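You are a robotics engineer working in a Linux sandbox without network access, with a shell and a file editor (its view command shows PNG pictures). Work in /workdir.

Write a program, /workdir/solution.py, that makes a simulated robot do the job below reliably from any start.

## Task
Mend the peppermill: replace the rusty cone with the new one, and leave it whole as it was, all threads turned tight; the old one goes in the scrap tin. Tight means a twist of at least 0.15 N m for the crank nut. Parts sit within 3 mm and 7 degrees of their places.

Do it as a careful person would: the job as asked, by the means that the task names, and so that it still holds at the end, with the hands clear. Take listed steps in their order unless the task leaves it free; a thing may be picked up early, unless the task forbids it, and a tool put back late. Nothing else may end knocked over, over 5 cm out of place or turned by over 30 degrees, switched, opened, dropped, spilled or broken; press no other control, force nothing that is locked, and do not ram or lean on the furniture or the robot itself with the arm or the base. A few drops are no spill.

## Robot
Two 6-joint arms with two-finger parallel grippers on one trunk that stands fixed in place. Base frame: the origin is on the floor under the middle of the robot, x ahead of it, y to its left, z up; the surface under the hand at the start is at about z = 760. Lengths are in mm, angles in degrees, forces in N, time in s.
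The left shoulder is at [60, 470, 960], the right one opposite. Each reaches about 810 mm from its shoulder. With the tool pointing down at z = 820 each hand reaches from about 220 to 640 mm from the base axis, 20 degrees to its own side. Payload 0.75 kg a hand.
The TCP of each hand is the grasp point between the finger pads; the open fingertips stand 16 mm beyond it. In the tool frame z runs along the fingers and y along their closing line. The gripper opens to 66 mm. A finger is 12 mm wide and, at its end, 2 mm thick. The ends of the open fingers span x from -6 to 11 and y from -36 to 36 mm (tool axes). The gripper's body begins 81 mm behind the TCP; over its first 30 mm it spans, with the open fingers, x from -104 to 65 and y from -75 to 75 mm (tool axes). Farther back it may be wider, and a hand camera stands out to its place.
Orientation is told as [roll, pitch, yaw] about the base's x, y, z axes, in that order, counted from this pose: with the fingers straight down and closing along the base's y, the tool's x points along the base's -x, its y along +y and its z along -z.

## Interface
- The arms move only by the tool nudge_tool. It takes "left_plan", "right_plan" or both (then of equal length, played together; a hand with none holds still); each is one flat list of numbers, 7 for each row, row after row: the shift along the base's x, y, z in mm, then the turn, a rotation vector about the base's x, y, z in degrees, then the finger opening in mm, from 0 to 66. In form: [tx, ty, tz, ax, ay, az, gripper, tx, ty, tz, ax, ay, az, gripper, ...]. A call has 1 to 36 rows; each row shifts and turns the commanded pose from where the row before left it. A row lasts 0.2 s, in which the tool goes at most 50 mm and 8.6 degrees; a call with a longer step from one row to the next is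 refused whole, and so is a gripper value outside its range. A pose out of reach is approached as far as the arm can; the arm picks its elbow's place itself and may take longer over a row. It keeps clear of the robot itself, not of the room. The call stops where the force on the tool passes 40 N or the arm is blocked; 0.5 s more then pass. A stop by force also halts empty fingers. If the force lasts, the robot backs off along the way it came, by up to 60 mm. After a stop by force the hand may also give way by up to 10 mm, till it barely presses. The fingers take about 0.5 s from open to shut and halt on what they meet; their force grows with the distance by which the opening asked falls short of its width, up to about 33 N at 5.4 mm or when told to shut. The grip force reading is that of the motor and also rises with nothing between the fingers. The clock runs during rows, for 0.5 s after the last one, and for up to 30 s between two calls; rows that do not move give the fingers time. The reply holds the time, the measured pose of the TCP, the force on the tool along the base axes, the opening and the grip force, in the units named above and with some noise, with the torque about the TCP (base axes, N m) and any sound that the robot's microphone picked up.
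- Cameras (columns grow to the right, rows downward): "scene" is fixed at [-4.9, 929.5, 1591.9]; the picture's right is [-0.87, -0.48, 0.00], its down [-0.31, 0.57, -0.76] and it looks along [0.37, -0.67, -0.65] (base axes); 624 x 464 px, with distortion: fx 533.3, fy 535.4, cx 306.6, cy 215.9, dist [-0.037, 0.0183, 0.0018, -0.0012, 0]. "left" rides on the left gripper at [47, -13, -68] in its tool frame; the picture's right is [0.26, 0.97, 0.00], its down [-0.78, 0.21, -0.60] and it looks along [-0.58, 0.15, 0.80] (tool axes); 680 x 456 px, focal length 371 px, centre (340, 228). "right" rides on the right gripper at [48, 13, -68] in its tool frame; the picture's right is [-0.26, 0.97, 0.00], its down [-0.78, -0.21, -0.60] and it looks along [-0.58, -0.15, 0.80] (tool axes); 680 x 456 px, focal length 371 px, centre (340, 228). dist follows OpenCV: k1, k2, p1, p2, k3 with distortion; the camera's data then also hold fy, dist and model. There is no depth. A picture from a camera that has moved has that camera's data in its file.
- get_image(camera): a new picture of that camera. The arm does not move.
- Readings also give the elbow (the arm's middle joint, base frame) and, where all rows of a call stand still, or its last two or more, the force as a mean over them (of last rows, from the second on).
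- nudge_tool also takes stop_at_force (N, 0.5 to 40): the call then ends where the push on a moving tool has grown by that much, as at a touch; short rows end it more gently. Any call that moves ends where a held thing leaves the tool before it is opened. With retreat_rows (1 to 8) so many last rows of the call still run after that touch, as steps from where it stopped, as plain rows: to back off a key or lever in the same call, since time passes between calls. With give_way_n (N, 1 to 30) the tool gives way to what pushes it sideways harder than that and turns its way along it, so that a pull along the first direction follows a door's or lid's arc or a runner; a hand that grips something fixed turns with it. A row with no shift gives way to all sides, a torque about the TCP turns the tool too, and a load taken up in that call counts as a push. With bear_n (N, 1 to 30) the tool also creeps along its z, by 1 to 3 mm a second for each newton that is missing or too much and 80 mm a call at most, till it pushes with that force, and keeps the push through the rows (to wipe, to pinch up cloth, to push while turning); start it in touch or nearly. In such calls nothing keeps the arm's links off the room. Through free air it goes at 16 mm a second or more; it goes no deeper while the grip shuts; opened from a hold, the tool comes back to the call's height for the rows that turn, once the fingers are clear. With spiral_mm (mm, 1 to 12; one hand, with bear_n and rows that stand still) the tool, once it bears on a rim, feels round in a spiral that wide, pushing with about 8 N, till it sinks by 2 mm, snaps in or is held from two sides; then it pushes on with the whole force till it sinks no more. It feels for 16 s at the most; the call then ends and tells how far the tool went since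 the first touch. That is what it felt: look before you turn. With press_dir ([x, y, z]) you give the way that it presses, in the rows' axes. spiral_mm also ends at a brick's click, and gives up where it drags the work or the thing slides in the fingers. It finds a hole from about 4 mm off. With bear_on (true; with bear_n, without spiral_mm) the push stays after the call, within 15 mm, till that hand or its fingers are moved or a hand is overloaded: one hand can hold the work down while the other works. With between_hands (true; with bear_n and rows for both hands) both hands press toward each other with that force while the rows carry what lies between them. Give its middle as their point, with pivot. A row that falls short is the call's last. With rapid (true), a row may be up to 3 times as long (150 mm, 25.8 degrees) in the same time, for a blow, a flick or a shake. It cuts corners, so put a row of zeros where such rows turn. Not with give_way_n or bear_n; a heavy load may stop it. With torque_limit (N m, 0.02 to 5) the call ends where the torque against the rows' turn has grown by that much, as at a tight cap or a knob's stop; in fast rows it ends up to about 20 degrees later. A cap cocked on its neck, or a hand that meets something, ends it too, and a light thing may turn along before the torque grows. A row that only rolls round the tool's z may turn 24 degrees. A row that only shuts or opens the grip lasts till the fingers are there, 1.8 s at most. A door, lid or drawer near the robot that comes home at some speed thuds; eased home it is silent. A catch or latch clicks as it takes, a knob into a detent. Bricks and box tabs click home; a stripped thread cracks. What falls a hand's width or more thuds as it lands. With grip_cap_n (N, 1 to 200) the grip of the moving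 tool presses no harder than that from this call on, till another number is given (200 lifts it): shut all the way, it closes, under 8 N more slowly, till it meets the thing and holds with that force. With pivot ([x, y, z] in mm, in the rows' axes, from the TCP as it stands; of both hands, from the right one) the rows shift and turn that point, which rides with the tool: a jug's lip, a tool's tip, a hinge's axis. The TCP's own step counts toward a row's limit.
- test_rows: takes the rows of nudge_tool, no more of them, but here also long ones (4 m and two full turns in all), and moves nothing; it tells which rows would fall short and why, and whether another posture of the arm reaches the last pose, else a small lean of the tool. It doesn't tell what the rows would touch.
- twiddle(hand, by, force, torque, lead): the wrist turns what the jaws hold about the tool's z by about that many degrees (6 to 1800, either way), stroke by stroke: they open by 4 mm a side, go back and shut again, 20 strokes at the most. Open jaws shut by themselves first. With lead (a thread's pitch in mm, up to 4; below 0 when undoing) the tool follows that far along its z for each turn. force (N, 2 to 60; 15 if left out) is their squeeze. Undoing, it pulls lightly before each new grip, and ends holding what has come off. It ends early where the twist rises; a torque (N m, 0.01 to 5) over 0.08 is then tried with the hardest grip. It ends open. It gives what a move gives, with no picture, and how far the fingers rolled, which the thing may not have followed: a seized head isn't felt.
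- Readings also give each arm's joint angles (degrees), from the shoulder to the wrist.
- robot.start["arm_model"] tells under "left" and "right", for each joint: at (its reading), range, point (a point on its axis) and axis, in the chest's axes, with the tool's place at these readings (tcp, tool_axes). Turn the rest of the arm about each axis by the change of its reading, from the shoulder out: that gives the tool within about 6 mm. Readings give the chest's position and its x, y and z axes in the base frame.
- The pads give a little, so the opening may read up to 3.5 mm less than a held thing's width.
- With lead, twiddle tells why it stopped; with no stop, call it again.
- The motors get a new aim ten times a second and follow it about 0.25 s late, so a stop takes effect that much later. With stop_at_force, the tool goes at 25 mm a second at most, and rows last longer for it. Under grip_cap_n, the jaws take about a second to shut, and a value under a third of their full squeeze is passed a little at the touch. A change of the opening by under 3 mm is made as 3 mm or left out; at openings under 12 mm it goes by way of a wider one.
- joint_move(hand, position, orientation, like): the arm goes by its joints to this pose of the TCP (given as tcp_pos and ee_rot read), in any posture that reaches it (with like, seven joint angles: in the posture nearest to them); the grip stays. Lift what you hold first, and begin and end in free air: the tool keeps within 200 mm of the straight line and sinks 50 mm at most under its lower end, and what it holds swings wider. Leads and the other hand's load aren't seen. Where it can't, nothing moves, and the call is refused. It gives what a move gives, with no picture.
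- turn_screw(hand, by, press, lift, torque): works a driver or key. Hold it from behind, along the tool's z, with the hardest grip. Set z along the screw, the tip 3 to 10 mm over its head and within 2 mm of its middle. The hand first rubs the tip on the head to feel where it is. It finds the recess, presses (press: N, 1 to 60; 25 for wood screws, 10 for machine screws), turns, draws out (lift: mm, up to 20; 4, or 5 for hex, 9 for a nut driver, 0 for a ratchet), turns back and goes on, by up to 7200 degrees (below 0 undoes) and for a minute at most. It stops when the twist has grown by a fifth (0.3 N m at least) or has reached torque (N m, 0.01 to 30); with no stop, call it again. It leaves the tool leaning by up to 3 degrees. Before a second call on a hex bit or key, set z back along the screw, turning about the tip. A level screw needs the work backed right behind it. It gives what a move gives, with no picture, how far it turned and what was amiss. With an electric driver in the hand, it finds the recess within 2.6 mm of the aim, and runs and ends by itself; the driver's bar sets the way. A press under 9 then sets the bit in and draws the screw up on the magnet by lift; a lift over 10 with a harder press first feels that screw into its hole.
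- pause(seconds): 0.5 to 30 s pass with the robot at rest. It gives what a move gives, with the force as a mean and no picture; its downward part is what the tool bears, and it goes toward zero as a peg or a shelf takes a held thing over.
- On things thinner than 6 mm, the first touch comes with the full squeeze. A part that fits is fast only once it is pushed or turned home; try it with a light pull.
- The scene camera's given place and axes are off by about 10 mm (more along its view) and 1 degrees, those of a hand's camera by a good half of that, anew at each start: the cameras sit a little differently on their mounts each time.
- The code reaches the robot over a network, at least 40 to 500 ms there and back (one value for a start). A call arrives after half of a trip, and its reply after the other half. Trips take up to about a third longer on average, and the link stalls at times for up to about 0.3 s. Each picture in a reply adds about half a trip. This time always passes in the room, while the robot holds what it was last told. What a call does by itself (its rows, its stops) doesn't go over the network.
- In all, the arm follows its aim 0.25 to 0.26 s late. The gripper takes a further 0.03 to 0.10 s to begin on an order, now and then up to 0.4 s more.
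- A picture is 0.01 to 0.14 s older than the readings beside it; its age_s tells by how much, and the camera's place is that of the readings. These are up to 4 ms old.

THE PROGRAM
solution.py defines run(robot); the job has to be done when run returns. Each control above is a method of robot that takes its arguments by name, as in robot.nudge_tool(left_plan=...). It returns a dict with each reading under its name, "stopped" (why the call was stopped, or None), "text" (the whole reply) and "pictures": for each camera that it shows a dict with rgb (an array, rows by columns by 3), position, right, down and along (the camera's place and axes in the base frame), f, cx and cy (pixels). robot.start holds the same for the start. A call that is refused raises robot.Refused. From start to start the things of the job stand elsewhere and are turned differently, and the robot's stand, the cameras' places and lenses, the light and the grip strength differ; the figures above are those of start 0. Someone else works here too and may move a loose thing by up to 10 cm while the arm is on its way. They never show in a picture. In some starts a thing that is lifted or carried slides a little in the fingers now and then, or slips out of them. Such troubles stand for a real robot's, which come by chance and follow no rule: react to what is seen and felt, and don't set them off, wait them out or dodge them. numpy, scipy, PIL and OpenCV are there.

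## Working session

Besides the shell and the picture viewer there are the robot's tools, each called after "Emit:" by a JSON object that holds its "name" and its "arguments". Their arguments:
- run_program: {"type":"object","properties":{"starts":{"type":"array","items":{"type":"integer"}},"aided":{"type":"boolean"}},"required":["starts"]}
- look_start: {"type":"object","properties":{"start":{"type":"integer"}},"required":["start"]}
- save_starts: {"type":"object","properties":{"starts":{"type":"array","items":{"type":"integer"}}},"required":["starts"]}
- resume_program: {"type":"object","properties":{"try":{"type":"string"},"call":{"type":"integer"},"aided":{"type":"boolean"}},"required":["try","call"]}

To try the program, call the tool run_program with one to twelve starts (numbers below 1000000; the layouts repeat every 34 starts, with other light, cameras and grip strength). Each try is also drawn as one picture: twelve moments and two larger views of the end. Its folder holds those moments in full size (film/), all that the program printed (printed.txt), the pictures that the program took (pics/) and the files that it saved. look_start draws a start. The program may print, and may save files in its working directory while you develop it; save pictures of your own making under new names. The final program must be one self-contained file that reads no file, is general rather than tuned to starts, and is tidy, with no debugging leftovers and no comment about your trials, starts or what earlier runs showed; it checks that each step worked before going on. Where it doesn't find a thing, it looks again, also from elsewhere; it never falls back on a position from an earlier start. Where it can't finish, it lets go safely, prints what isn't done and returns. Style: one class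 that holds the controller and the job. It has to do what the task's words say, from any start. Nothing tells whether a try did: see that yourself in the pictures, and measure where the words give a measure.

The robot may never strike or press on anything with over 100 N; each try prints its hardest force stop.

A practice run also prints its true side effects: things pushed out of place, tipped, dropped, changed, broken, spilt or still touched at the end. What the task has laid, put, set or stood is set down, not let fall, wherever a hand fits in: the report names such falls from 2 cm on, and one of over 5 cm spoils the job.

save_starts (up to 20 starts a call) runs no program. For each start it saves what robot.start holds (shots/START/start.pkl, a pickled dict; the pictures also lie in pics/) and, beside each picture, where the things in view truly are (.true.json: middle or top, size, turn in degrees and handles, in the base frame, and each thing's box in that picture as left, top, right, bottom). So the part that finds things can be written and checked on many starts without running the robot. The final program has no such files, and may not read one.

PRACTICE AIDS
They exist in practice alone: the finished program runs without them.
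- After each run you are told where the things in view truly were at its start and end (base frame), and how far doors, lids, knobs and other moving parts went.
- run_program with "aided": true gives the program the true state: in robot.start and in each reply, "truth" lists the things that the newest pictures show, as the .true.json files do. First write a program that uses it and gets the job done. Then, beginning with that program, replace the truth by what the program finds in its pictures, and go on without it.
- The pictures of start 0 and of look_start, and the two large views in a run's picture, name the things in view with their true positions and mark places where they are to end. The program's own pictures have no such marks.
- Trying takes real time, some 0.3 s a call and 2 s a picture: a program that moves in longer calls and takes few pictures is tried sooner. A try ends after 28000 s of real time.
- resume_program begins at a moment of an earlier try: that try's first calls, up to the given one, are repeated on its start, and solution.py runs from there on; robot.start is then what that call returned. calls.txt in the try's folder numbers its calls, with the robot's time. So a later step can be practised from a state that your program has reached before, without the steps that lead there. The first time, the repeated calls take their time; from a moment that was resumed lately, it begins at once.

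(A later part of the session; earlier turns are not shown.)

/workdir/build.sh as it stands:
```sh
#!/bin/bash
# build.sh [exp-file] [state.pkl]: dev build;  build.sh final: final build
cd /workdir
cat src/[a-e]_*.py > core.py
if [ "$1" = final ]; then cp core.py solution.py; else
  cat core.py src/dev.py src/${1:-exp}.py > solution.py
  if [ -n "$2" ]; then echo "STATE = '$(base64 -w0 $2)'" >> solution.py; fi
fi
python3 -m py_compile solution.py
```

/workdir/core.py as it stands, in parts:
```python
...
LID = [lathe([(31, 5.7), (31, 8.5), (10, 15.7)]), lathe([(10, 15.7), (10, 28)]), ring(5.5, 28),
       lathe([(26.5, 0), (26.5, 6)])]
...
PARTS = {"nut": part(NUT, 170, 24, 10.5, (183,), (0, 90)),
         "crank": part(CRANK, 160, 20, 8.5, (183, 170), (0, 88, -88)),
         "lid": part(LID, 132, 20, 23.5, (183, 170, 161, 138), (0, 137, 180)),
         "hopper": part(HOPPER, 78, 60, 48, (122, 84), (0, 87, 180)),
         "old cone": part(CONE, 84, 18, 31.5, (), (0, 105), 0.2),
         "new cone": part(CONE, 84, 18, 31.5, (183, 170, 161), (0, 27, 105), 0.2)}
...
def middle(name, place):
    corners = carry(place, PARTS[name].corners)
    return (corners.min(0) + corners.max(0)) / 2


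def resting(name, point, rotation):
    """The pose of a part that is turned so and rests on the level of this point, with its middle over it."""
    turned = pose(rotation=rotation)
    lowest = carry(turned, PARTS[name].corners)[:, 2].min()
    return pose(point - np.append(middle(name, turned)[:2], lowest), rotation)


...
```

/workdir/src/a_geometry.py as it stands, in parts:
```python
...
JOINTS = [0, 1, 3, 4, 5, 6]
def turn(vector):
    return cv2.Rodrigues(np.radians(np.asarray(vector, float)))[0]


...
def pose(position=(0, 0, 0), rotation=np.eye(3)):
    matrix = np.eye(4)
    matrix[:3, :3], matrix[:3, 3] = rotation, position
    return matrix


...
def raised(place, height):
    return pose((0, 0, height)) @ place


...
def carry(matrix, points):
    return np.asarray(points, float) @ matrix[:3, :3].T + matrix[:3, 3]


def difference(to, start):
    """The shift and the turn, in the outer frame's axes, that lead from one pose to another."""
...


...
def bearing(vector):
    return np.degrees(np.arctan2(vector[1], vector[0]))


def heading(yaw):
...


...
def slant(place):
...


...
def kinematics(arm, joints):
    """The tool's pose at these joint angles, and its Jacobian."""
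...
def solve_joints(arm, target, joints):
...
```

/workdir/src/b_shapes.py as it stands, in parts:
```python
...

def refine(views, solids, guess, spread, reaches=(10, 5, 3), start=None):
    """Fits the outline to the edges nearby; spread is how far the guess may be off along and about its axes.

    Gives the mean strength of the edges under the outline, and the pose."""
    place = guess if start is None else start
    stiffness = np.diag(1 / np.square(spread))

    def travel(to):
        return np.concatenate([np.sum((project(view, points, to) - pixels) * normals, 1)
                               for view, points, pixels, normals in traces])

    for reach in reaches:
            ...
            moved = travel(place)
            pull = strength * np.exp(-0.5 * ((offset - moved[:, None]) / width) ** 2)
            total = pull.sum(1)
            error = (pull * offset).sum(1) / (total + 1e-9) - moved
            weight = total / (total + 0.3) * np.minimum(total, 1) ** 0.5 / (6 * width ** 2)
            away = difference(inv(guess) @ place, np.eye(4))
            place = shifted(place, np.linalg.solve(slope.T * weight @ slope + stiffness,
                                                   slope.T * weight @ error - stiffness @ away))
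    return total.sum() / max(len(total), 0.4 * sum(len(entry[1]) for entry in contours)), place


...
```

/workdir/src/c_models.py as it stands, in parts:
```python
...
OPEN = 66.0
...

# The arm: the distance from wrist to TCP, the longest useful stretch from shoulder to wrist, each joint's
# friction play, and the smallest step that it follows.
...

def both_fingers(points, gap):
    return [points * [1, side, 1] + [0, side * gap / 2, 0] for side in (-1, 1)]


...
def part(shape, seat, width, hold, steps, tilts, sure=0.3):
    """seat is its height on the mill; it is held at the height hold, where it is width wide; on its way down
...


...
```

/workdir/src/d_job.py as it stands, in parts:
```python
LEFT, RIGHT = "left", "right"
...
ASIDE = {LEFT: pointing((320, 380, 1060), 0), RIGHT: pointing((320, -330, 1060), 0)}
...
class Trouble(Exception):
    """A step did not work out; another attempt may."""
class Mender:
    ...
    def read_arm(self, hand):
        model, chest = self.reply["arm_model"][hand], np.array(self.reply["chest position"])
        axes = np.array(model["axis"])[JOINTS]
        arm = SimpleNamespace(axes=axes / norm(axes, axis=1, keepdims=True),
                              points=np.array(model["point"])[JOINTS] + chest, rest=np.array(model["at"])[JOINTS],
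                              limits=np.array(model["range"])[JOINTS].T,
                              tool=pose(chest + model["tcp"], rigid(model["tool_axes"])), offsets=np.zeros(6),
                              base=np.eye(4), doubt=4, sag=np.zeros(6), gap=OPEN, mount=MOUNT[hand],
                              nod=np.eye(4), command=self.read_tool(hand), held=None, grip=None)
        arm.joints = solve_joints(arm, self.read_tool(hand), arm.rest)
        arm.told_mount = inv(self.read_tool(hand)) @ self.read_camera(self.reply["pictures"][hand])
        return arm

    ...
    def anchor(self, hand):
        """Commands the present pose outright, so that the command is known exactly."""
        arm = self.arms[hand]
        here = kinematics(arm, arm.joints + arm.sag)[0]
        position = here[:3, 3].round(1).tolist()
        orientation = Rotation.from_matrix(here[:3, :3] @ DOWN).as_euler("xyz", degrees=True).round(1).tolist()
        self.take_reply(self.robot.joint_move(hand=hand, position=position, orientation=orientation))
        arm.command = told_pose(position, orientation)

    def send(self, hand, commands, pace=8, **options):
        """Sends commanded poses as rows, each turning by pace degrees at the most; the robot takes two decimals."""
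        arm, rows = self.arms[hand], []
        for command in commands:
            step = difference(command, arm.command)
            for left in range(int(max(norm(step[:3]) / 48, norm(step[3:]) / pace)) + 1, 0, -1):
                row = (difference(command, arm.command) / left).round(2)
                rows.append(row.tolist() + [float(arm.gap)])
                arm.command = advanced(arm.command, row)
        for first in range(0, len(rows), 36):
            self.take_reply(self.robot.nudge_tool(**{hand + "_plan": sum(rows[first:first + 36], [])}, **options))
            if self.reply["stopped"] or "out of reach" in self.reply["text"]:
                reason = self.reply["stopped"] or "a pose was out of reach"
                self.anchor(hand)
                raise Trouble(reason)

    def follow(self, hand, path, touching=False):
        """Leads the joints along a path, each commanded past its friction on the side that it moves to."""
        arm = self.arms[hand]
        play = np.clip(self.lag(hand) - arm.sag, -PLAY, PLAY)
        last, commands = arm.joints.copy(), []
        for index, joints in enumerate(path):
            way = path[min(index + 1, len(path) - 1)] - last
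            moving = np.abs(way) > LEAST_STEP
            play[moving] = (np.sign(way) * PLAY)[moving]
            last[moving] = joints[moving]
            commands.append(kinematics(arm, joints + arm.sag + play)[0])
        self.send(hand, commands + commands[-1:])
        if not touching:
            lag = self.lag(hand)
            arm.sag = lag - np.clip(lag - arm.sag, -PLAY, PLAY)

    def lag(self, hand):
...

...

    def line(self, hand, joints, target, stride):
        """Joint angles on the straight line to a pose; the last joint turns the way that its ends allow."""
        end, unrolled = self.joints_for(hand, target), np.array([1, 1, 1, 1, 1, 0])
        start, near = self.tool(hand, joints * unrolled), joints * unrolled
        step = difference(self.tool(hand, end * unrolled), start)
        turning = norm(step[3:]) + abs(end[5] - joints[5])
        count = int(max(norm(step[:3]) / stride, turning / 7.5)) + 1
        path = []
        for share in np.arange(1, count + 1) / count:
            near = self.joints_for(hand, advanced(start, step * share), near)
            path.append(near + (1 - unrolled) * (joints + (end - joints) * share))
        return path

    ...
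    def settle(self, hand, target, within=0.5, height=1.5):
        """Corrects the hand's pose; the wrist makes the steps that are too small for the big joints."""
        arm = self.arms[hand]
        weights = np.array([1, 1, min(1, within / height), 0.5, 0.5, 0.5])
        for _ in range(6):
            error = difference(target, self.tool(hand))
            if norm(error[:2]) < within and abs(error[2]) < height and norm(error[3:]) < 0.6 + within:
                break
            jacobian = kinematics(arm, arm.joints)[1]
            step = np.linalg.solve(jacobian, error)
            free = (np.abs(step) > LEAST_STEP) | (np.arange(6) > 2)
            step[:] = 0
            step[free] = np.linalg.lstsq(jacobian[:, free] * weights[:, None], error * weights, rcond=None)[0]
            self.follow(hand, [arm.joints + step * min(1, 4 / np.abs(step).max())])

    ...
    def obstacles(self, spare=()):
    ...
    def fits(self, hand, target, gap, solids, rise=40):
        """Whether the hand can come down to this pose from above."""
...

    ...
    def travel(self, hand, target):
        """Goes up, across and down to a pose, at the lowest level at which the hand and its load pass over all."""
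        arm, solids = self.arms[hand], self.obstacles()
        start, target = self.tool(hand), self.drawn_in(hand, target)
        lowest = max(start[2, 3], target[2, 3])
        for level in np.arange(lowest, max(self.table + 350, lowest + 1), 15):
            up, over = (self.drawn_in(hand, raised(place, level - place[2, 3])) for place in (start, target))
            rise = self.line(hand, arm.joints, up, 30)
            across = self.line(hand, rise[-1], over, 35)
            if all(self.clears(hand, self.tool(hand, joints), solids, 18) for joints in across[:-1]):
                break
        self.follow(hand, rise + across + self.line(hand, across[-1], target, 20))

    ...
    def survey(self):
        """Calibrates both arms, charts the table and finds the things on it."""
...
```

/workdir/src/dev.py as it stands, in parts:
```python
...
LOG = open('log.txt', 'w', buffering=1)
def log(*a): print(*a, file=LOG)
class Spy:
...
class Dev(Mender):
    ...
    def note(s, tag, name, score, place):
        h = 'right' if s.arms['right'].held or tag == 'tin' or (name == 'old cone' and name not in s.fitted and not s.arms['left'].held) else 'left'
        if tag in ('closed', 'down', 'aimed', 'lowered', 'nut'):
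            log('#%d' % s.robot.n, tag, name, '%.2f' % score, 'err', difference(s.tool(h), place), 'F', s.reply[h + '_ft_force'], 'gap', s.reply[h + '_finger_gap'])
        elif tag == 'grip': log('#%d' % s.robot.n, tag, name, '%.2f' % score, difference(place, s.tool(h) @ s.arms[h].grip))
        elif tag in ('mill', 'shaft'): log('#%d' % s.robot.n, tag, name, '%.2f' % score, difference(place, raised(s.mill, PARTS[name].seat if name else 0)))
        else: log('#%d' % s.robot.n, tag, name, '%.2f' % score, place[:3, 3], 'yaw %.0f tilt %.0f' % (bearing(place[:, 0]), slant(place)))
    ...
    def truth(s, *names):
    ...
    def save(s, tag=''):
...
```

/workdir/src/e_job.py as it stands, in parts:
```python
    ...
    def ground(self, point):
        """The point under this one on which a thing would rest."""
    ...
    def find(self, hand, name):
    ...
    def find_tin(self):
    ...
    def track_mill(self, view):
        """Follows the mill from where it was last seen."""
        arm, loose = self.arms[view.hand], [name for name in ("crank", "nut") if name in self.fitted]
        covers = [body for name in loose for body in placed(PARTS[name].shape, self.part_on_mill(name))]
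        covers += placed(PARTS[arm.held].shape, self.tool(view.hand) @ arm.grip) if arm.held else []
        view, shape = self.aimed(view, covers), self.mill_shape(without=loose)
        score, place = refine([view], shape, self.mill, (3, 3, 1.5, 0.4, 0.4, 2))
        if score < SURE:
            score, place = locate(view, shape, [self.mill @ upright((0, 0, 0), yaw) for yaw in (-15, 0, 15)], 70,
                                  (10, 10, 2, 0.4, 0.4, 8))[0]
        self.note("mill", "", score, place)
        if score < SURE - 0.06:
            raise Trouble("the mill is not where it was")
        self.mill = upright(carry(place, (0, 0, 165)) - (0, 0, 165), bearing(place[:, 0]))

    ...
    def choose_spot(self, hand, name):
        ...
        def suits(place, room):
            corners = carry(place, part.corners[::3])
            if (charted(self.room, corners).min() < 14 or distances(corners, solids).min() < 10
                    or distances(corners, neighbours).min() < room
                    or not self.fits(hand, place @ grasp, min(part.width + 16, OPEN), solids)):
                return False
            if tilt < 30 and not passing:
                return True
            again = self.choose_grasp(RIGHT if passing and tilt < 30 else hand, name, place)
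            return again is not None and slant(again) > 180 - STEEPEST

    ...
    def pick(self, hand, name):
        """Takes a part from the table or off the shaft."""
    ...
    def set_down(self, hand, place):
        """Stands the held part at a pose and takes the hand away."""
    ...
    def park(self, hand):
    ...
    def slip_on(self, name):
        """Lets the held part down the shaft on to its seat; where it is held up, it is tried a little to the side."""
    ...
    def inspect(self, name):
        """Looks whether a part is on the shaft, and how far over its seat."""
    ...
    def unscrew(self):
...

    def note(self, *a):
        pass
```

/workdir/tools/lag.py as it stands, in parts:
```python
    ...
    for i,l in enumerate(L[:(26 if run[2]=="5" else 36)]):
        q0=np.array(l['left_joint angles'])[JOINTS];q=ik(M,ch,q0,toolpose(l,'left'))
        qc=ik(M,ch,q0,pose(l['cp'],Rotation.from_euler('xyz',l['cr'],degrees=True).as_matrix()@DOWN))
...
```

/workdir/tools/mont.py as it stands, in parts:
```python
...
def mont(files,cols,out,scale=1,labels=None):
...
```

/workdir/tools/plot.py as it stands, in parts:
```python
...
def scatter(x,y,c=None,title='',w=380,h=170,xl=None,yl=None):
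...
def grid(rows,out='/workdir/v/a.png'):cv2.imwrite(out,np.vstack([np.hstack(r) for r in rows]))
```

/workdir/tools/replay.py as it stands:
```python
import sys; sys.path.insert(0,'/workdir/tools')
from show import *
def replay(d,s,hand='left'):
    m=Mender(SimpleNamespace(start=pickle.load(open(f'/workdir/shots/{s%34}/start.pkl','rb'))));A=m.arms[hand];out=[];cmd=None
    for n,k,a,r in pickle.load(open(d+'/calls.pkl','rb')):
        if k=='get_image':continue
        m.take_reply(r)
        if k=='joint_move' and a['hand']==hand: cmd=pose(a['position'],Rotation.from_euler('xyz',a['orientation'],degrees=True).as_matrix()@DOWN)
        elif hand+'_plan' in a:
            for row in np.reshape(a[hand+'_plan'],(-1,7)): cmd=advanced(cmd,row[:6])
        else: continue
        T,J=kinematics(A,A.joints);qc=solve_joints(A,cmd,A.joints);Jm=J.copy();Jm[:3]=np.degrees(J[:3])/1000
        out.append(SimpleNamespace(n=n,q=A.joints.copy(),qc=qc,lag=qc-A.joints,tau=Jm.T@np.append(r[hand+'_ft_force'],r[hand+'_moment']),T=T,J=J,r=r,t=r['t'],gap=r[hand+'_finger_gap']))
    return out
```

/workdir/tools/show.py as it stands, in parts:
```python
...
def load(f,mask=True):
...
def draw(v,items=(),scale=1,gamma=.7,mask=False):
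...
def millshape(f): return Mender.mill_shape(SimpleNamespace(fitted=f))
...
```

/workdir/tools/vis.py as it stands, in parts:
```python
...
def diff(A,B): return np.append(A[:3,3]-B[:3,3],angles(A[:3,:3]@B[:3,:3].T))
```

```bash
cd /workdir; python3 - <<'EOF'
p='src/d_job.py';s=open(p).read()
old=s[s.index("    def follow(self, hand"):s.index("    def line(self, hand")]
new='''    def slack(self, hand, joints):
        """How far the command of each joint has to lead it to bear the arm's weight, and to overcome friction."""
        arm = self.arms[hand]
        tool, jacobian = kinematics(arm, joints)
        sag = SOFTNESS * (jacobian[2] - np.cross(np.radians(jacobian[3:].T), tool[:3, 2] * HAND_MIDDLE)[:, 2])
        return sag + arm.bias, PLAY + GEAR_LOSS * np.abs(sag)

    def holding_command(self, hand):
        arm = self.arms[hand]
        return kinematics(arm, arm.joints + self.slack(hand, arm.joints)[0])[0]

    def follow(self, hand, path, touching=False):
        """Leads the joints along a path, each commanded past its friction on the side that it moves to."""
        arm = self.arms[hand]
        side, last, commands = np.zeros(6), arm.joints.copy(), []
        for index, joints in enumerate(path):
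            way = path[min(index + 1, len(path) - 1)] - last
            moving = np.abs(way) > LEAST_STEP
            side[moving], last[moving] = np.sign(way)[moving], joints[moving]
            sag, play = self.slack(hand, joints)
            commands.append(kinematics(arm, joints + sag + side * play)[0])
        self.send(hand, commands + commands[-1:] * 2)
        if not touching:
            excess = solve_joints(arm, arm.command, arm.joints) - arm.joints - sag
            arm.bias = arm.bias + excess - np.clip(excess, -play, play)

    def relax(self, hand):
        """Lets the command ask for no more than staying here."""
        self.send(hand, [self.holding_command(hand)])

'''
s=s.replace(old,new)
s=s.replace("here = kinematics(arm, arm.joints + arm.sag)[0]","here = self.holding_command(hand)").replace("sag=np.zeros(6)","bias=np.zeros(6)")
s=s.replace('''        self.follow(hand, rise + across''','''        arm.bias = arm.bias / 2
        self.follow(hand, rise + across''')
s=s.replace('''            error = difference(target, self.tool(hand))
            if norm(error[:2])''','''            error = difference(target, self.tool(hand))
            self.note("settle", hand, _, error)
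            if norm(error[:2])''')
open(p,'w').write(s)
p='src/c_models.py';s=open(p).read()
old=s[s.index("# The arm: the distance"):s.index("def both_fingers")]
new='''# The arm: the distances from the TCP to the wrist and to the hand's middle, and the longest useful stretch from
# shoulder to wrist. For each joint: how far it sags for each millimetre that a degree of it lifts the hand, its
# friction play, which grows with the load, and the smallest step that it follows.

WRIST = 200.0
HAND_MIDDLE = 130.0
STRETCH = 590.0
SOFTNESS = np.array([0, 0.125, 0.11, 0.5, 0.5, 0])
PLAY = np.array([0.28, 0, 0, 0.07, 0.06, 0.2])
GEAR_LOSS = 0.66
LEAST_STEP = np.array([0.12, 0.2, 0.3, 0.02, 0.02, 0.1])


'''
s=s.replace(old,new);open(p,'w').write(s)
p='src/e_job.py';s=open(p).read()
s=s.replace("not self.fits(hand, place @ grasp, min(part.width + 16, OPEN), solids)):","not self.fits(hand, raised(place @ grasp, 4), min(part.width + 16, OPEN), solids)):")
open(p,'w').write(s)
p='src/dev.py';s=open(p).read()
s=s.replace("""        h = 'right' if""","""        if tag == 'settle': print('#%d' % s.robot.n, score, place.round(1), s.arms[name].bias.round(2).tolist(), file=LOG2); return
        h = 'right' if""").replace("def log(*a)","LOG2 = open('settle.txt', 'w', buffering=1)\ndef log(*a)")
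open(p,'w').write(s)
EOF
./build.sh
```

```text
(no output)
```

Emit:
{"name": "run_program", "arguments": {"starts": [11,3], "aided": true}}

```text
start 11: the program ran to its end; ended at 639 s after 307 calls; force stops 0; side effects: sm lid is still touched; picture: runs/022_start11/film.png
truly, at the start (base frame, mm): peppermill middle [424.0, 123.0, 851.0], turned -70.0 degrees; new cone middle [466.0, 423.0, 784.0], turned -118.0 degrees; brass hopper middle [430.0, 126.0, 868.0], turned -70.0 degrees; hopper lid middle [430.0, 126.0, 906.0], turned -70.0 degrees; mill crank middle [442.0, 94.0, 938.0], turned -70.0 degrees; crank nut middle [430.0, 126.0, 940.0], turned -70.0 degrees; scrap top [484.0, -143.0, 764.0], turned -109.0 degrees; spares board middle [490.0, 364.0, 771.0], turned -67.0 degrees; scrap tin middle [484.0, -143.0, 772.0], turned -109.0 degrees
truly, at the end (base frame, mm): peppermill middle [416.0, 120.0, 851.0], turned -58.0 degrees; new cone middle [433.0, 468.0, 779.0], turned -66.0 degrees; brass hopper middle [421.0, 123.0, 868.0], turned -58.0 degrees; hopper lid middle [420.0, 124.0, 912.0], turned -58.0 degrees; mill crank middle [409.0, 279.0, 777.0], turned 17.0 degrees; crank nut middle [551.0, 176.0, 770.0], turned 82.0 degrees; scrap top [484.0, -143.0, 764.0], turned -109.0 degrees; spares board middle [490.0, 364.0, 771.0], turned -67.0 degrees; scrap tin middle [484.0, -143.0, 772.0], turned -109.0 degrees; peppermill leaflet middle [767.0, 141.0, 893.0], turned -92.0 degrees
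EXC

start 3: the program ran to its end; ended at 466 s after 266 calls; force stops 0; side effects: sm lid is still touched; picture: runs/022_start3/film.png
truly, at the start (base frame, mm): peppermill middle [359.0, 61.0, 851.0], turned -65.0 degrees; new cone middle [350.0, 351.0, 789.0], turned -43.0 degrees; brass hopper middle [365.0, 64.0, 868.0], turned -65.0 degrees; hopper lid middle [365.0, 64.0, 906.0], turned -65.0 degrees; mill crank middle [379.0, 34.0, 938.0], turned -65.0 degrees; crank nut middle [365.0, 64.0, 940.0], turned -65.0 degrees; scrap top [416.0, -183.0, 764.0], turned -79.0 degrees; scrap tin middle [416.0, -183.0, 772.0], turned -79.0 degrees; spares board middle [400.0, 316.0, 771.0], turned -84.0 degrees
truly, at the end (base frame, mm): peppermill middle [350.0, 80.0, 851.0], turned -52.0 degrees; new cone middle [350.0, 351.0, 789.0], turned -43.0 degrees; brass hopper middle [354.0, 84.0, 868.0], turned -52.0 degrees; hopper lid middle [354.0, 84.0, 909.0], turned -52.0 degrees; mill crank middle [488.0, 144.0, 777.0], turned -82.0 degrees; crank nut middle [261.0, 179.0, 770.0], turned -172.0 degrees; scrap top [416.0, -183.0, 764.0], turned -79.0 degrees; spares board middle [400.0, 316.0, 771.0], turned -84.0 degrees; peppermill leaflet middle [656.0, 98.0, 893.0], turned -94.0 degrees; scrap tin middle [416.0, -183.0, 772.0], turned -79.0 degrees
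EXC
```

```bash
cd /workdir; for d in $(ls -d runs/* | tail -2); do echo $d; grep -v "shaft nut" $d/log.txt | cut -c1-110; done; sed -n 20,60p $d/settle.txt
```

```text
runs/022_start11
     truth brass hopper [430 126 868] y-70 t0; new cone [466 423 784] y-118 t27;
mill [447.  141.3 759.2]
#48 examine new cone 0.38 [476.1 434.1 765.7] yaw -168 tilt 26
== saved 48 found
#53 examine new cone 0.37 [476.2 434.1 765.4] yaw -127 tilt 26
#56 hover new cone 0.29 [475.7 434.6 766.1] yaw -126 tilt 26
#67 closed new cone 0.00 err [-0.5 -0.1  1.1 -0.3  0.4 -0.3] F [-3.2, -0.6, 0.1] gap 16.9
#69 grip new cone 0.46 [-1.6  0.2  0.8  0.2 -3.4 -6.9]
#71 grip new cone 0.42 [-0.1 -0.1  0.2 -0.1  0.  -0.6]
#75 down new cone 0.00 err [ 0.9 -0.4  1.1  0.1 -0.2  0.1] F [-6.6, -0.7, 9.2] gap 16.9
0.2s
#83 examine new cone 0.34 [438.3 484.6 758.4] yaw -7 tilt 1
     truth new cone [433 468 779] y-66 t0;
== saved 83 stood
#86 mill  0.73 [-0.2  0.6  0.2  0.1  0.1 -0. ]
#97 mill  0.56 [-1.4 -1.8 -0.4 -0.1 -0.  -0.2]
#101 nut  0.21 err [-0.3  0.4 -0.6 -0.4  0.8  0. ] F [3.5, -1.9, 1.5] gap 21.6
#107 mill  0.53 [-2.4 -0.3 -0.1 -0.2 -0.2  0.8]
#115 nut  0.18 err [ 0.2  1.1  0.7  0.1 -0.3 -0.2] F [4.4, -3.2, 2.9] gap 21.3
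#121 mill  0.52 [ 0.9 -0.3 -0.1 -0.2 -0.2  0.5]
#125 nut  0.15 err [ 1.4  0.6  0.1  0.1 -0.5 -0.1] F [-0.3, 0.9, 0.4] gap 21.3
#131 mill  0.57 [ 0.9 -0.9  0.3 -0.1 -0.3  0.3]
#139 nut  1.15 err [ 0.5  0.6  0.5 -0.1  0.1  0. ] F [1.1, -1.0, 2.9] gap 21.3
#145 mill  0.61 [ 0.8 -1.1 -0.1 -0.1 -0.3  0.3]
#153 nut  2.01 err [-0.5  1.3 -1.9 -0.7  1.   0.1] F [1.4, -0.7, 1.3] gap 21.3
#159 mill  0.59 [-1.3  0.7 -0.2 -0.1 -0.2  0.4]
#167 nut  3.17 err [-0.7  0.4  1.2 -0.1  0.4  0.2] F [-6.6, 7.0, 1.2] gap 21.6
#173 mill  0.50 [-3.8 -5.3  0.2 -0.2  0.   6.9]
#177 nut  3.90 err [-0.   0.9  0.3  0.3  0.  -0.2] F [-6.8, 7.6, -0.7] gap 21.3
#183 mill  0.51 [ 0.3  0.3 -0.1 -0.2 -0.3  1. ]
#191 nut  4.68 err [-0.9  1.1 -1.7  0.2  0.3  0.5] F [2.1, -0.4, -0.2] gap 21.3
#197 mill  0.57 [-0.1  2.2  0.1 -0.2 -0.5  1.8]
#203 nut  5.41 err [ 0.7  0.9 -0.5  0.1 -0.1  0. ] F [7.0, -5.8, 4.3] gap 21.3
#209 mill  0.53 [ 1.3 -0.9 -0.  -0.1 -0.2  0.2]
#217 nut  5.05 err [-0.2  0.5  2.3 -0.1  0.1  0.1] F [-3.7, 2.4, 0.2] gap 21.6
== saved 222 unscrewed
#225 mill  0.79 [ 2.   0.6  0.5  0.1 -0.2  0.1]
#240 closed nut 0.00 err [-0.   0.5 -0.9 -0.2  0.1  0.1] F [4.8, -3.8, 1.2] gap 21.3
#242 mill  0.66 [ 0.5  0.  -0.1  0.1 -0.3  0. ]
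#244 grip nut 0.68 [ 0.2  0.3 -0.6  0.5  0.9  0. ]
#246 grip nut 0.63 [ 0.1 -0.1  0.  -0.5 -0.  -0. ]
#254 down nut 0.00 err [ 0.6 -0.1 -1.7 -0.1 -0.2 -0.2] F [8.1, -4.0, -1.4] gap 21.3
== saved 257 nut off
#260 mill  0.73 [ 0.8  0.3  0.2  0.2 -0.2 -0.1]
#277 closed crank 0.00 err [ 0.   0.3  2.6 -0.1  0.1  0.2] F [1.8, -0.7, 0.6] gap 19.2
#279 mill  0.57 [ 0.9  0.2 -0.3  0.1 -0.3  0.1]
#281 grip crank 0.56 [-0.   0.4  0.2  8.2  5.5  0.1]
#283 grip crank 0.53 [-0.  -0.   0.  -0.4  0.  -0. ]
#288 down crank 0.00 err [-0.8  0.1 -1.3 -0.2  0.  -0.4] F [0.0, 0.4, 4.2] gap 19.2
== saved 291 crank off
#294 mill  0.57 [ 0.6  0.5 -0.1  0.1 -0.2 -0.1]
#305 closed lid 0.00 err [ 0.8 -0.3 -1.9  0.1 -0.1 -0.1] F [0.4, -0.1, 1.9] gap 18.7
#307 mill  0.28 [ 0.3  0.   0.3 -0.   0.1  0.3]
Traceback (most recent call last):
  File "solution.py", line 1381, in run
    try: exp(m, 'left')
         ~~~^^^^^^^^^^^
  File "solution.py", line 1393, in exp
    m.pick(L, n); m.park(L); m.save(n + ' off')
    ~~~~~~^^^^^^
  File "solution.py", line 1179, in pick
    self.draw_off(name, target)
    ~~~~~~~~~~~~~^^^^^^^^^^^^^^
  File "solution.py", line 1190, in draw_off
    self.track_mill(view)
    ~~~~~~~~~~~~~~~^^^^^^
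  File "solution.py", line 1053, in track_mill
    raise Trouble("the mill is not where it was")
<run_path>.Trouble: the mill is not where it was

runs/022_start3
     truth brass hopper [365  64 868] y-65 t0; new cone [350 351 789] y-43 t0;
mill [362.5  66.6 760.7]
#48 examine new cone 0.33 [346.3 353.3 771.2] yaw -8 tilt 1
== saved 48 found
#51 mill  0.66 [-0.5 -0.4  0.2 -0.   0.1 -0.2]
#62 mill  0.58 [-0.1  0.8 -0.5 -0.1 -0.   0.1]
#70 nut  -0.13 err [-1.4  0.7 -3.1  0.5  0.2 -0.1] F [-3.2, 2.6, 0.0] gap 22.8
#76 mill  0.57 [ 0.1  2.8  0.3 -0.1 -0.1  1. ]
#84 nut  0.40 err [ 0.1 -0.2 -0.9  0.1  0.1 -0. ] F [3.2, -3.9, -0.1] gap 21.3
#90 mill  0.58 [ 0.5  1.8 -0.1 -0.3 -0.1  1.5]
#98 nut  1.23 err [ 1.6 -1.4  1.1 -0.4 -0.3 -0.1] F [-2.3, 3.2, -0.2] gap 21.6
#104 mill  0.57 [ 0.3 -1.8 -0.1 -0.4 -0.3  0.8]
#112 nut  1.83 err [-1.3  0.1  1.6  0.2  0.1 -0. ] F [-1.5, 2.2, -1.1] gap 21.6
#118 mill  0.56 [-1.5  3.7  0.2 -0.5 -0.2  2.6]
#126 nut  2.16 err [-1.  -0.8  0.9 -0.4  0.1 -0. ] F [3.6, -4.4, 2.5] gap 21.7
#132 mill  0.60 [-0.5  0.2 -0.5 -0.4 -0.2 -0.5]
#136 nut  3.86 err [-1.3 -0.1 -0.1  0.2 -0.2 -0.1] F [-1.9, 2.0, -0.4] gap 21.3
#142 mill  0.52 [-2.1  3.4  0.6 -0.3 -0.3  3.1]
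#146 nut  4.07 err [-1.2 -0.3  0.3  0.2 -0.1 -0.4] F [-1.1, 1.1, -1.0] gap 21.6
#152 mill  0.56 [-2.6  2.9 -0.4 -0.3 -0.2  4.2]
#156 nut  5.18 err [-0.7 -0.7  0.1 -0.1 -0.2 -0.2] F [-0.8, 0.5, 0.8] gap 21.4
#162 mill  0.63 [ 0.3 -0.4  0.2 -0.2 -0.2  0.1]
#170 nut  6.00 err [ 0.6 -0.9  1.3 -0.2 -0.4 -0.1] F [3.3, -3.9, -0.3] gap 21.4
#176 mill  0.63 [ 0.5 -0.5 -0.1 -0.4 -0.1  0. ]
#184 nut  5.48 err [-0.6 -0.7  1.4  0.  -0.1 -0.1] F [-0.3, -1.9, 0.6] gap 21.6
== saved 189 unscrewed
#192 mill  0.72 [-0.5 -1.1  0.3 -0.1  0.2 -0. ]
#207 closed nut 0.00 err [ 0.4 -0.   0.4  0.2  0.  -0.1] F [0.6, -1.5, 1.0] gap 21.6
#209 mill  0.64 [-0.5 -0.4  0.1 -0.1  0.2  0.2]
#211 grip nut 0.66 [ 0.8 -0.9 -0.5  0.4  0.4 -0.1]
#213 grip nut 0.58 [ 0.2  0.7 -1.   0.7 -0.2 -0. ]
#217 down nut 0.00 err [-0.3  1.5 -1.8 -0.   0.4 -0. ] F [0.5, 0.4, 6.1] gap 21.7
== saved 220 nut off
#223 mill  0.71 [-0.6 -0.5 -0.2 -0.1  0.2 -0.1]
#237 closed crank 0.00 err [ 0.8 -1.1  0.  -0.1 -0.3  0.1] F [3.0, -2.9, 4.4] gap 19.5
#239 mill  0.59 [-0.6 -0.4  0.2 -0.2  0.2  0.2]
#241 grip crank 0.52 [ 0.7 -0.7  0.4  7.9  6.2  0. ]
#243 grip crank 0.53 [ 0.1 -0.1 -0.2 -0.1  0.2 -0.1]
#250 down crank 0.00 err [ 1.3 -0.9 -0.1 -0.2 -0.2  0.1] F [4.2, -2.6, -0.2] gap 19.5
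== saved 253 crank off
#256 mill  0.58 [-0.9 -0.2 -0.1 -0.1  0.2 -0.1]
#264 closed lid 0.00 err [ 0.2 -0.2  0.4 -0.1 -0.4  0.1] F [3.5, -3.5, 0.6] gap 19.0
#266 mill  0.28 [-0.5 -0.3  0.1 -0.1 -0.   0.1]
Traceback (most recent call last):
  File "solution.py", line 1381, in run
    try: exp(m, 'left')
         ~~~^^^^^^^^^^^
  File "solution.py", line 1393, in exp
    m.pick(L, n); m.park(L); m.save(n + ' off')
    ~~~~~~^^^^^^
  File "solution.py", line 1179, in pick
    self.draw_off(name, target)
    ~~~~~~~~~~~~~^^^^^^^^^^^^^^
  File "solution.py", line 1190, in draw_off
    self.track_mill(view)
    ~~~~~~~~~~~~~~~^^^^^^
  File "solution.py", line 1053, in track_mill
    raise Trouble("the mill is not where it was")
<run_path>.Trouble: the mill is not where it was

#91 1 [0.4 1.5 0.1 0.  0.2 0.4] [-0.06, -0.4, 0.57, 0.04, -0.28, -0.04]
#92 2 [ 0.3 -1.4 -0.  -0.2 -0.4 -0.1] [-0.06, -0.4, 0.57, 0.03, -0.35, 0.06]
#93 3 [-1.3 -1.2 -0.1 -0.3 -0.1 -0.1] [0.11, -0.4, 0.57, 0.03, -0.67, 0.06]
#94 4 [-0.7  0.  -1.  -0.  -0.   0. ] [0.18, -0.4, 0.57, 0.03, -0.67, 0.06]
#95 5 [-0.7  0.7 -1.2  0.1  0.   0. ] [0.18, -0.4, 0.57, 0.18, -0.68, 0.06]
#104 0 [ 1.7 -0.3 -2.1 -0.  -0.2 -0.3] [0.18, -0.4, 0.57, 0.03, -0.69, -0.28]
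#105 1 [-1.2  1.2 -2.   0.3  0.4  0.3] [0.18, -0.36, 0.57, 0.01, -0.69, -0.28]
#106 2 [ 0.4  1.3 -1.5  0.4  0.1  0.3] [0.18, -0.36, 0.69, -0.1, -0.6, 0.01]
#107 3 [ 0.1 -0.9 -1.3 -0.3  0.1  0. ] [0.18, -0.36, 0.69, -0.08, -0.7, 0.02]
#108 4 [-0.5  1.3 -1.5  0.4  0.4 -0. ] [0.18, -0.36, 0.69, -0.08, -0.39, 0.02]
#109 5 [-0.2  0.3 -1.6  0.1  0.2 -0. ] [0.18, -0.36, 0.69, -0.15, -0.28, 0.02]
#118 0 [-0.5  3.2  0.3 -0.4 -0.1  0.5] [0.18, -0.36, 0.69, -0.07, -0.4, 0.02]
#119 1 [ 0.3 -0.4 -2.   0.2  0.   0.1] [0.18, -0.36, 0.69, -0.07, -0.46, 0.18]
#120 2 [-0.4 -0.3 -1.6  0.2  0.1 -0.2] [0.18, -0.19, 0.69, -0.07, -0.49, 0.18]
#121 3 [-0.4 -0.2 -1.6  0.2  0.2  0. ] [0.18, -0.19, 0.69, 0.12, -0.45, 0.16]
#122 4 [ 0.6  0.5 -1.8  0.4 -0.   0. ] [0.18, -0.19, 0.69, 0.1, -0.45, 0.16]
#123 5 [ 0.1 -1.  -1.   0.1  0.   0. ] [0.18, 0.05, 0.69, 0.1, -0.45, 0.16]
#132 0 [ 0.2  1.2  2.6 -0.5 -0.3  0.2] [0.18, 0.05, 0.73, 0.07, -1.13, 0.16]
#133 1 [-0.9  2.2  0.6  0.1  0.2 -0.2] [0.18, -0.28, 1.17, -0.11, -1.13, 0.16]
#134 2 [-0.4 -0.2  0.  -0.   0.5 -0.1] [0.18, -0.28, 1.17, -0.11, -0.69, 0.08]
#142 0 [-1.7  2.5 -0.6 -0.3  0.  -0.2] [0.18, -0.28, 1.17, 0.05, -0.88, -0.26]
#143 1 [ 0.1 -0.6 -0.2 -0.3  0.2  0.2] [0.18, -0.28, 1.17, 0.05, -0.94, -0.26]
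#144 2 [ 0.  -0.1 -0.3 -0.1  0.3  0.3] [0.18, -0.28, 1.17, 0.05, -0.94, 0.01]
#152 0 [-2.2  3.9 -1.4  0.2 -0.1  0.2] [0.18, -0.11, 1.16, 0.02, -0.94, 0.01]
#153 1 [ 0.8 -1.3 -0.2 -0.2 -0.1  0.1] [0.18, -0.11, 1.16, 0.02, -1.15, 0.08]
#154 2 [-0.2 -0.  -0.2  0.1  0.2  0.1] [0.18, -0.11, 1.16, 0.08, -1.15, 0.19]
#162 0 [ 1.5 -0.4 -0.1  0.  -0.2 -0.1] [0.18, -0.11, 1.16, 0.01, -1.1, 0.06]
#163 1 [-0.4  0.4  1.7  0.3  0.3 -0.1] [0.18, -0.11, 1.16, -0.0, -0.8, 0.06]
#164 2 [ 1.  -1.3  1.1 -0.2 -0.1  0. ] [0.18, -0.11, 0.91, 0.03, -0.82, 0.06]
#165 3 [ 0.6 -0.9 -0.4 -0.1 -0.1  0. ] [0.18, -0.11, 0.91, 0.03, -1.31, 0.06]
#166 4 [ 0.3  0.6 -0.8  0.3  0.1  0. ] [0.18, -0.11, 0.91, 0.03, -1.28, 0.06]
#167 5 [ 0.2  0.9 -0.9  0.3  0.1  0. ] [0.18, -0.11, 0.91, -0.13, -1.25, 0.06]
#176 0 [ 1.   1.2 -2.2  0.2  0.3  0. ] [0.18, 0.13, 0.91, 0.05, -1.0, -0.2]
#177 1 [ 1.   1.4 -0.9  0.1  0.1  0.4] [-0.02, 0.22, 0.91, 0.08, -0.86, -0.2]
#178 2 [ 1.7 -0.5 -1.  -0.4 -0.2  0.4] [-0.14, 0.22, 0.91, 0.04, -1.18, 0.08]
#179 3 [ 0.9  0.3 -0.9 -0.1  0.1 -0.1] [-0.14, 0.22, 0.91, 0.03, -1.18, 0.08]
#180 4 [ 0.1  1.6 -1.1  0.3  0.3 -0.1] [-0.14, 0.22, 0.91, 0.03, -1.03, -0.14]
#181 5 [ 0.7  0.2 -1.  -0.2  0.1 -0. ] [-0.14, 0.22, 0.91, 0.03, -1.05, -0.27]
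#193 0 [-1.1 -1.1 -3.4  0.2  0.2 -0.2] [-0.07, 0.35, 0.63, -0.03, -1.07, 0.16]
#194 1 [-0.3 -1.   1.6 -0.5 -0.4 -0.2] [0.02, 0.35, 0.63, -0.0, -1.37, 0.16]
#195 2 [-0.2  1.  -0.4  0.3 -0.  -0.2] [0.02, 0.35, 0.72, -0.0, -1.36, -0.16]
```

```bash
cd /workdir; cat > /tmp/a.py <<'EOF'
import sys; sys.path.insert(0,'/workdir/tools')
from replay import *
from plot import *
ds=sorted(glob.glob('runs/022_*'));cols=[]
for c,d in enumerate(ds):
    R=replay(d,int(d.split('start')[1]));q=np.array([np.array(r.r['left_joint angles'])[JOINTS]*.5+r.q*.5 for r in R]);qc=np.array([r.qc for r in R]);dq=np.diff(q,axis=0);lag=(qc-q)[1:];n=[r.n for r in R][1:]
    cols.append([scatter(n,lag[:,j],np.where(dq[:,j]>.1,3,np.where(dq[:,j]<-.1,0,7)),f'{d[5:]} j{j}',w=650,h=150,yl=(-2.5,2.5)) for j in range(6)]+[scatter(n,q[1:,2],None,'elbow',w=650,h=150)])
grid(list(zip(*cols)))
EOF
rm -f v/a.png; python3 /tmp/a.py
```

```text
(no output)
```

View /workdir/v/a.png

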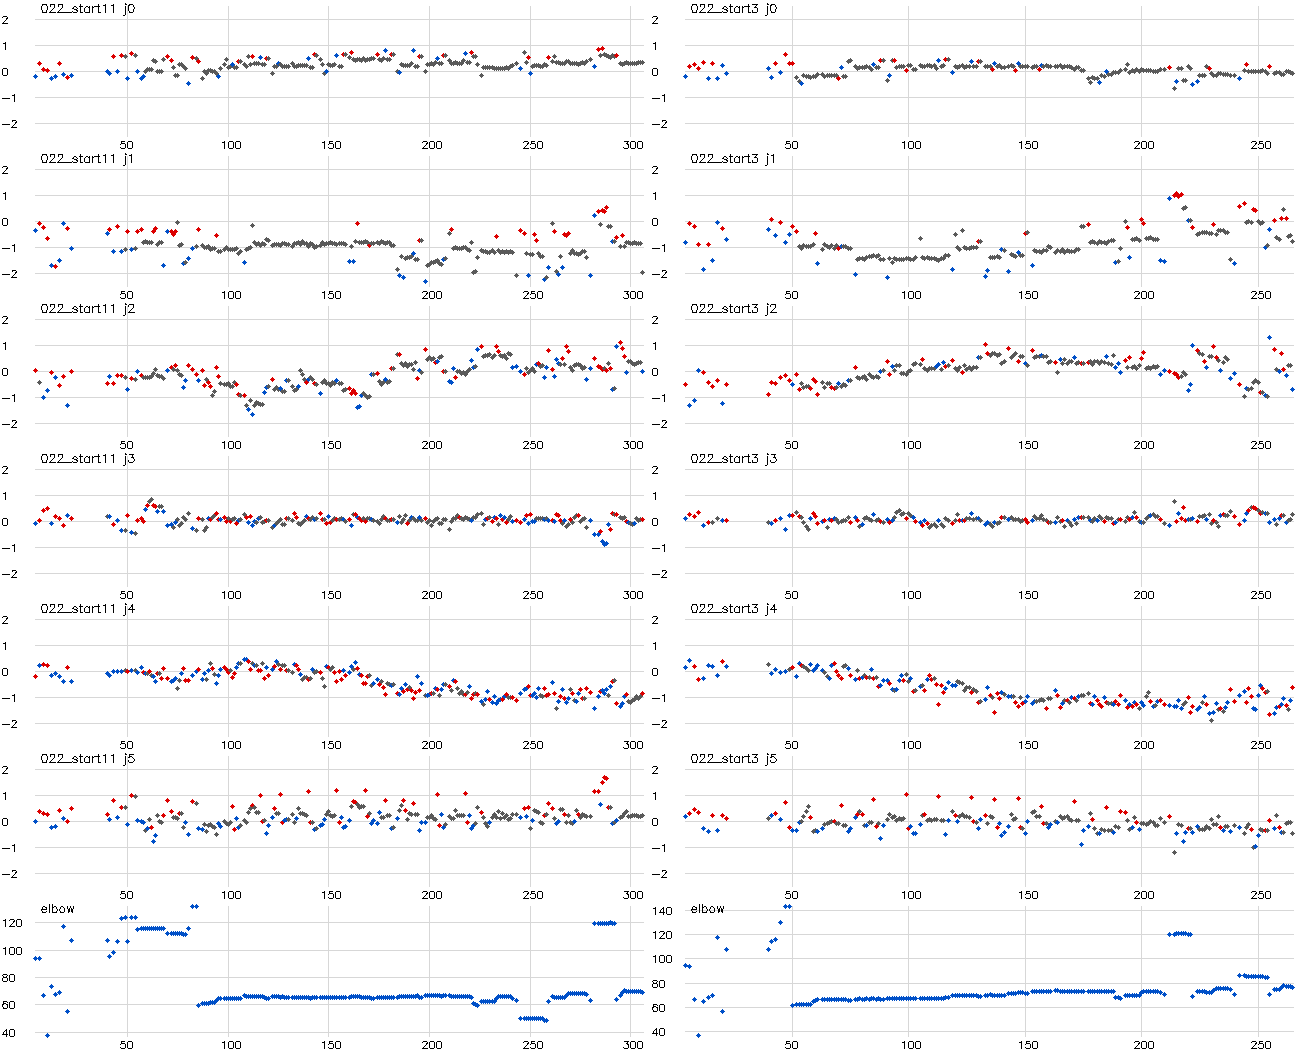

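```bash
cd /workdir; sed -i 's/def replay(d,s,hand=.left.):/def replay(d,s,hand="left",dec=(2,2)):/; s/cmd=advanced(cmd,row\[:6\])/cmd=advanced(cmd,np.append([round(x,dec[0]) for x in row[:3].tolist()],[round(x,dec[1]) for x in row[3:6].tolist()]))/' tools/replay.py
cat > /tmp/a.py <<'EOF'
import sys; sys.path.insert(0,'/workdir/tools')
from replay import *
ds=sorted(glob.glob('runs/022_*'));cols=[]
for dec in ((2,2),(1,2),(1,1)):
  for c,d in enumerate(ds):
    R=replay(d,int(d.split('start')[1]),dec=dec);lag=np.array([r.lag for r in R]);n=np.array([r.n for r in R])
    print(dec,d,*[np.median(lag[(n>a)&(n<a+30)][:,[1,2,4]],axis=0).round(1) for a in range(90,260,40)])
EOF
python3 /tmp/a.py
```

```text
(2, 2) runs/022_start11 [-1.1 -0.9  0.1] [-0.9 -0.5 -0. ] [-1.1  0.  -0.6] [-1.1  0.5 -0.9] [-1.2  0.2 -0.9]
(2, 2) runs/022_start3 [-1.5  0.2 -0.5] [-1.3  0.6 -1.1] [-0.8  0.3 -1.2] [-0.4  0.3 -1.4] [-0.4  0.  -1.2]
(1, 2) runs/022_start11 [-1.1 -0.6 -0. ] [-0.9 -0.5  0. ] [-1.1 -0.5 -0.1] [-1.1 -0.5 -0.1] [-1.3 -0.6 -0. ]
(1, 2) runs/022_start3 [-1.3 -0.6  0. ] [-1.2 -0.5 -0.1] [-1.  -0.6  0.1] [-0.9 -0.2 -0.1] [-1.1 -0.6  0. ]
(1, 1) runs/022_start11 [-1.3 -0.3 -0.5] [-0.8 -0.6  0.3] [-0.7 -1.5  1.2] [-2.   1.1 -1.6] [-2.4  1.3 -2.1]
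(1, 1) runs/022_start3 [-1.7  0.2 -0.8] [-1.5 -0.1 -0.5] [-0.9 -1.1  0.9] [-0.3 -1.2  1. ] [-0.5 -1.5  1.3]
```

```bash
cd /workdir; sed -i 's/dec=(2,2)/dec=(1,2)/' tools/replay.py
python3 - <<'EOF'
p='src/d_job.py';s=open(p).read()
s=s.replace("""each turning by pace degrees at the most; the robot takes two decimals.""","""each turning by pace degrees at the most, rounded as the robot rounds.""")
s=s.replace("""                row = (difference(command, arm.command) / left).round(2)
""","""                row = difference(command, arm.command) / left
                row = np.append(row[:3].round(1), row[3:].round(2))
""")
open(p,'w').write(s)
EOF
./build.sh; cat > /tmp/a.py <<'EOF'
import sys; sys.path.insert(0,'/workdir/tools')
from show import *
ims=[]
for f in ('runs/022_start11/v307.png','runs/022_start3/v266.png'):
    v=load(f);ims.append(draw(v,[(millshape(v.d['fitted']),v.d['mill']),(LID,v.d['tool']@v.d['grip'])],mask=True))
mont(ims,2,'v/a.png')
EOF
rm -f v/a.png; python3 /tmp/a.py
```

```text
(no output)
```

View /workdir/v/a.png

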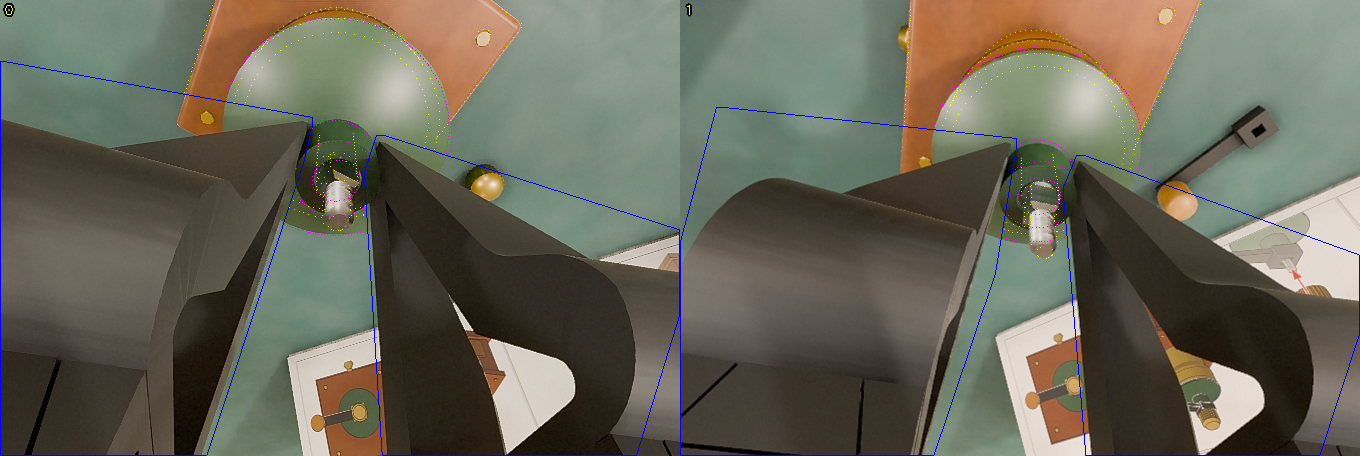

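```bash
cd /workdir; python3 - <<'EOF'
p='src/b_shapes.py';s=open(p).read()
s=s.replace("def refine(views, solids, guess, spread, reaches=(10, 5, 3), start=None):","def refine(views, solids, guess, spread, reaches=(10, 5, 3), start=None, shown=0.4):")
s=s.replace("    Gives the mean strength of the edges under the outline, and the pose.\"\"\"","    Gives the mean strength of the edges under the outline, of which at least the share shown counts, and the pose.\"\"\"")
s=s.replace("0.4 * sum(len(entry[1])","shown * sum(len(entry[1])")
open(p,'w').write(s)
p='src/e_job.py';s=open(p).read()
s=s.replace("score, place = refine([view], shape, self.mill, (3, 3, 1.5, 0.4, 0.4, 2))","score, place = refine([view], shape, self.mill, (3, 3, 1.5, 0.4, 0.4, 2), shown=0.1 if arm.held else 0.3)")
s=s.replace('''    def note(self, *a):''','''    # The job

    def scrap(self):
        """The right hand takes the old cone from between the arms and stands it in the tin."""
        self.travel(LEFT, ASIDE[LEFT])
        self.pick(RIGHT, "old cone")
        self.find_tin()
        self.set_down(RIGHT, self.spot_in_tin())
        self.find(RIGHT, "old cone")
        self.find_tin()
        self.scrapped = self.in_tin(self.places["old cone"])
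        self.travel(RIGHT, ASIDE[RIGHT])

    def in_tin(self, place):
        return bool((np.abs(carry(inv(self.tin), middle("old cone", place))) < (45, 35, 35)).all())

    def spot_in_tin(self):
        grasp, solids = inv(self.arms[RIGHT].grip), self.obstacles(spare=["tin"])
        radial = self.radial(RIGHT, self.tin[:3, 3])
        point = self.ground(self.tin[:3, 3])
        for tilt in (0, 8, 16, 30):
            for swing in (0, 45, -45, 90, -90, 180):
                rotation = turn(heading(radial - 90) * tilt) @ turn([0, 0, radial + swing + 90 - bearing(grasp[:, 1])])
                place = resting("old cone", point, rotation)
                if self.fits(RIGHT, place @ grasp, PARTS["old cone"].width + 16, solids):
                    return place
        raise Trouble("the hand cannot reach into the tin")

    def note(self, *a):''')
open(p,'w').write(s)
EOF
cat > src/exp.py <<'EOF'
def exp(m, L):
    m.survey()
    m.truth('brass hopper', 'new cone'); log('mill', m.mill[:3, 3])
    m.find(L, 'new cone'); m.save('found')
    while slant(m.places['new cone']) > 8:
        m.pick(L, 'new cone'); m.park(L); m.find(L, 'new cone'); m.truth('new cone'); m.save('stood')
    m.unscrew(); m.save('unscrewed'); m.truth('brass hopper')
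    for n in ('nut', 'crank', 'lid', 'hopper', 'old cone'):
        m.pick(L, n); m.park(L); m.save(n + ' off')
    m.scrap(); m.save('scrapped %s' % m.scrapped)
    for n in ('new cone', 'hopper', 'lid', 'crank', 'nut'):
        m.pick(L, n); m.save(n + ' picked'); m.slip_on(n); log('inspect', m.inspect(n)); m.save(n + ' on')
EOF
./build.sh; cat > tools/lg.sh <<'EOF'
#!/bin/bash
# lg.sh N [grep -v pattern]
for d in $(ls -d /workdir/runs/* | tail -$1); do echo "## $d"; grep -Ev "${2:-^$}" $d/log.txt | sed 's/  */ /g' | cut -c1-130; done
EOF
chmod +x tools/lg.sh
```

```text
(no output)
```

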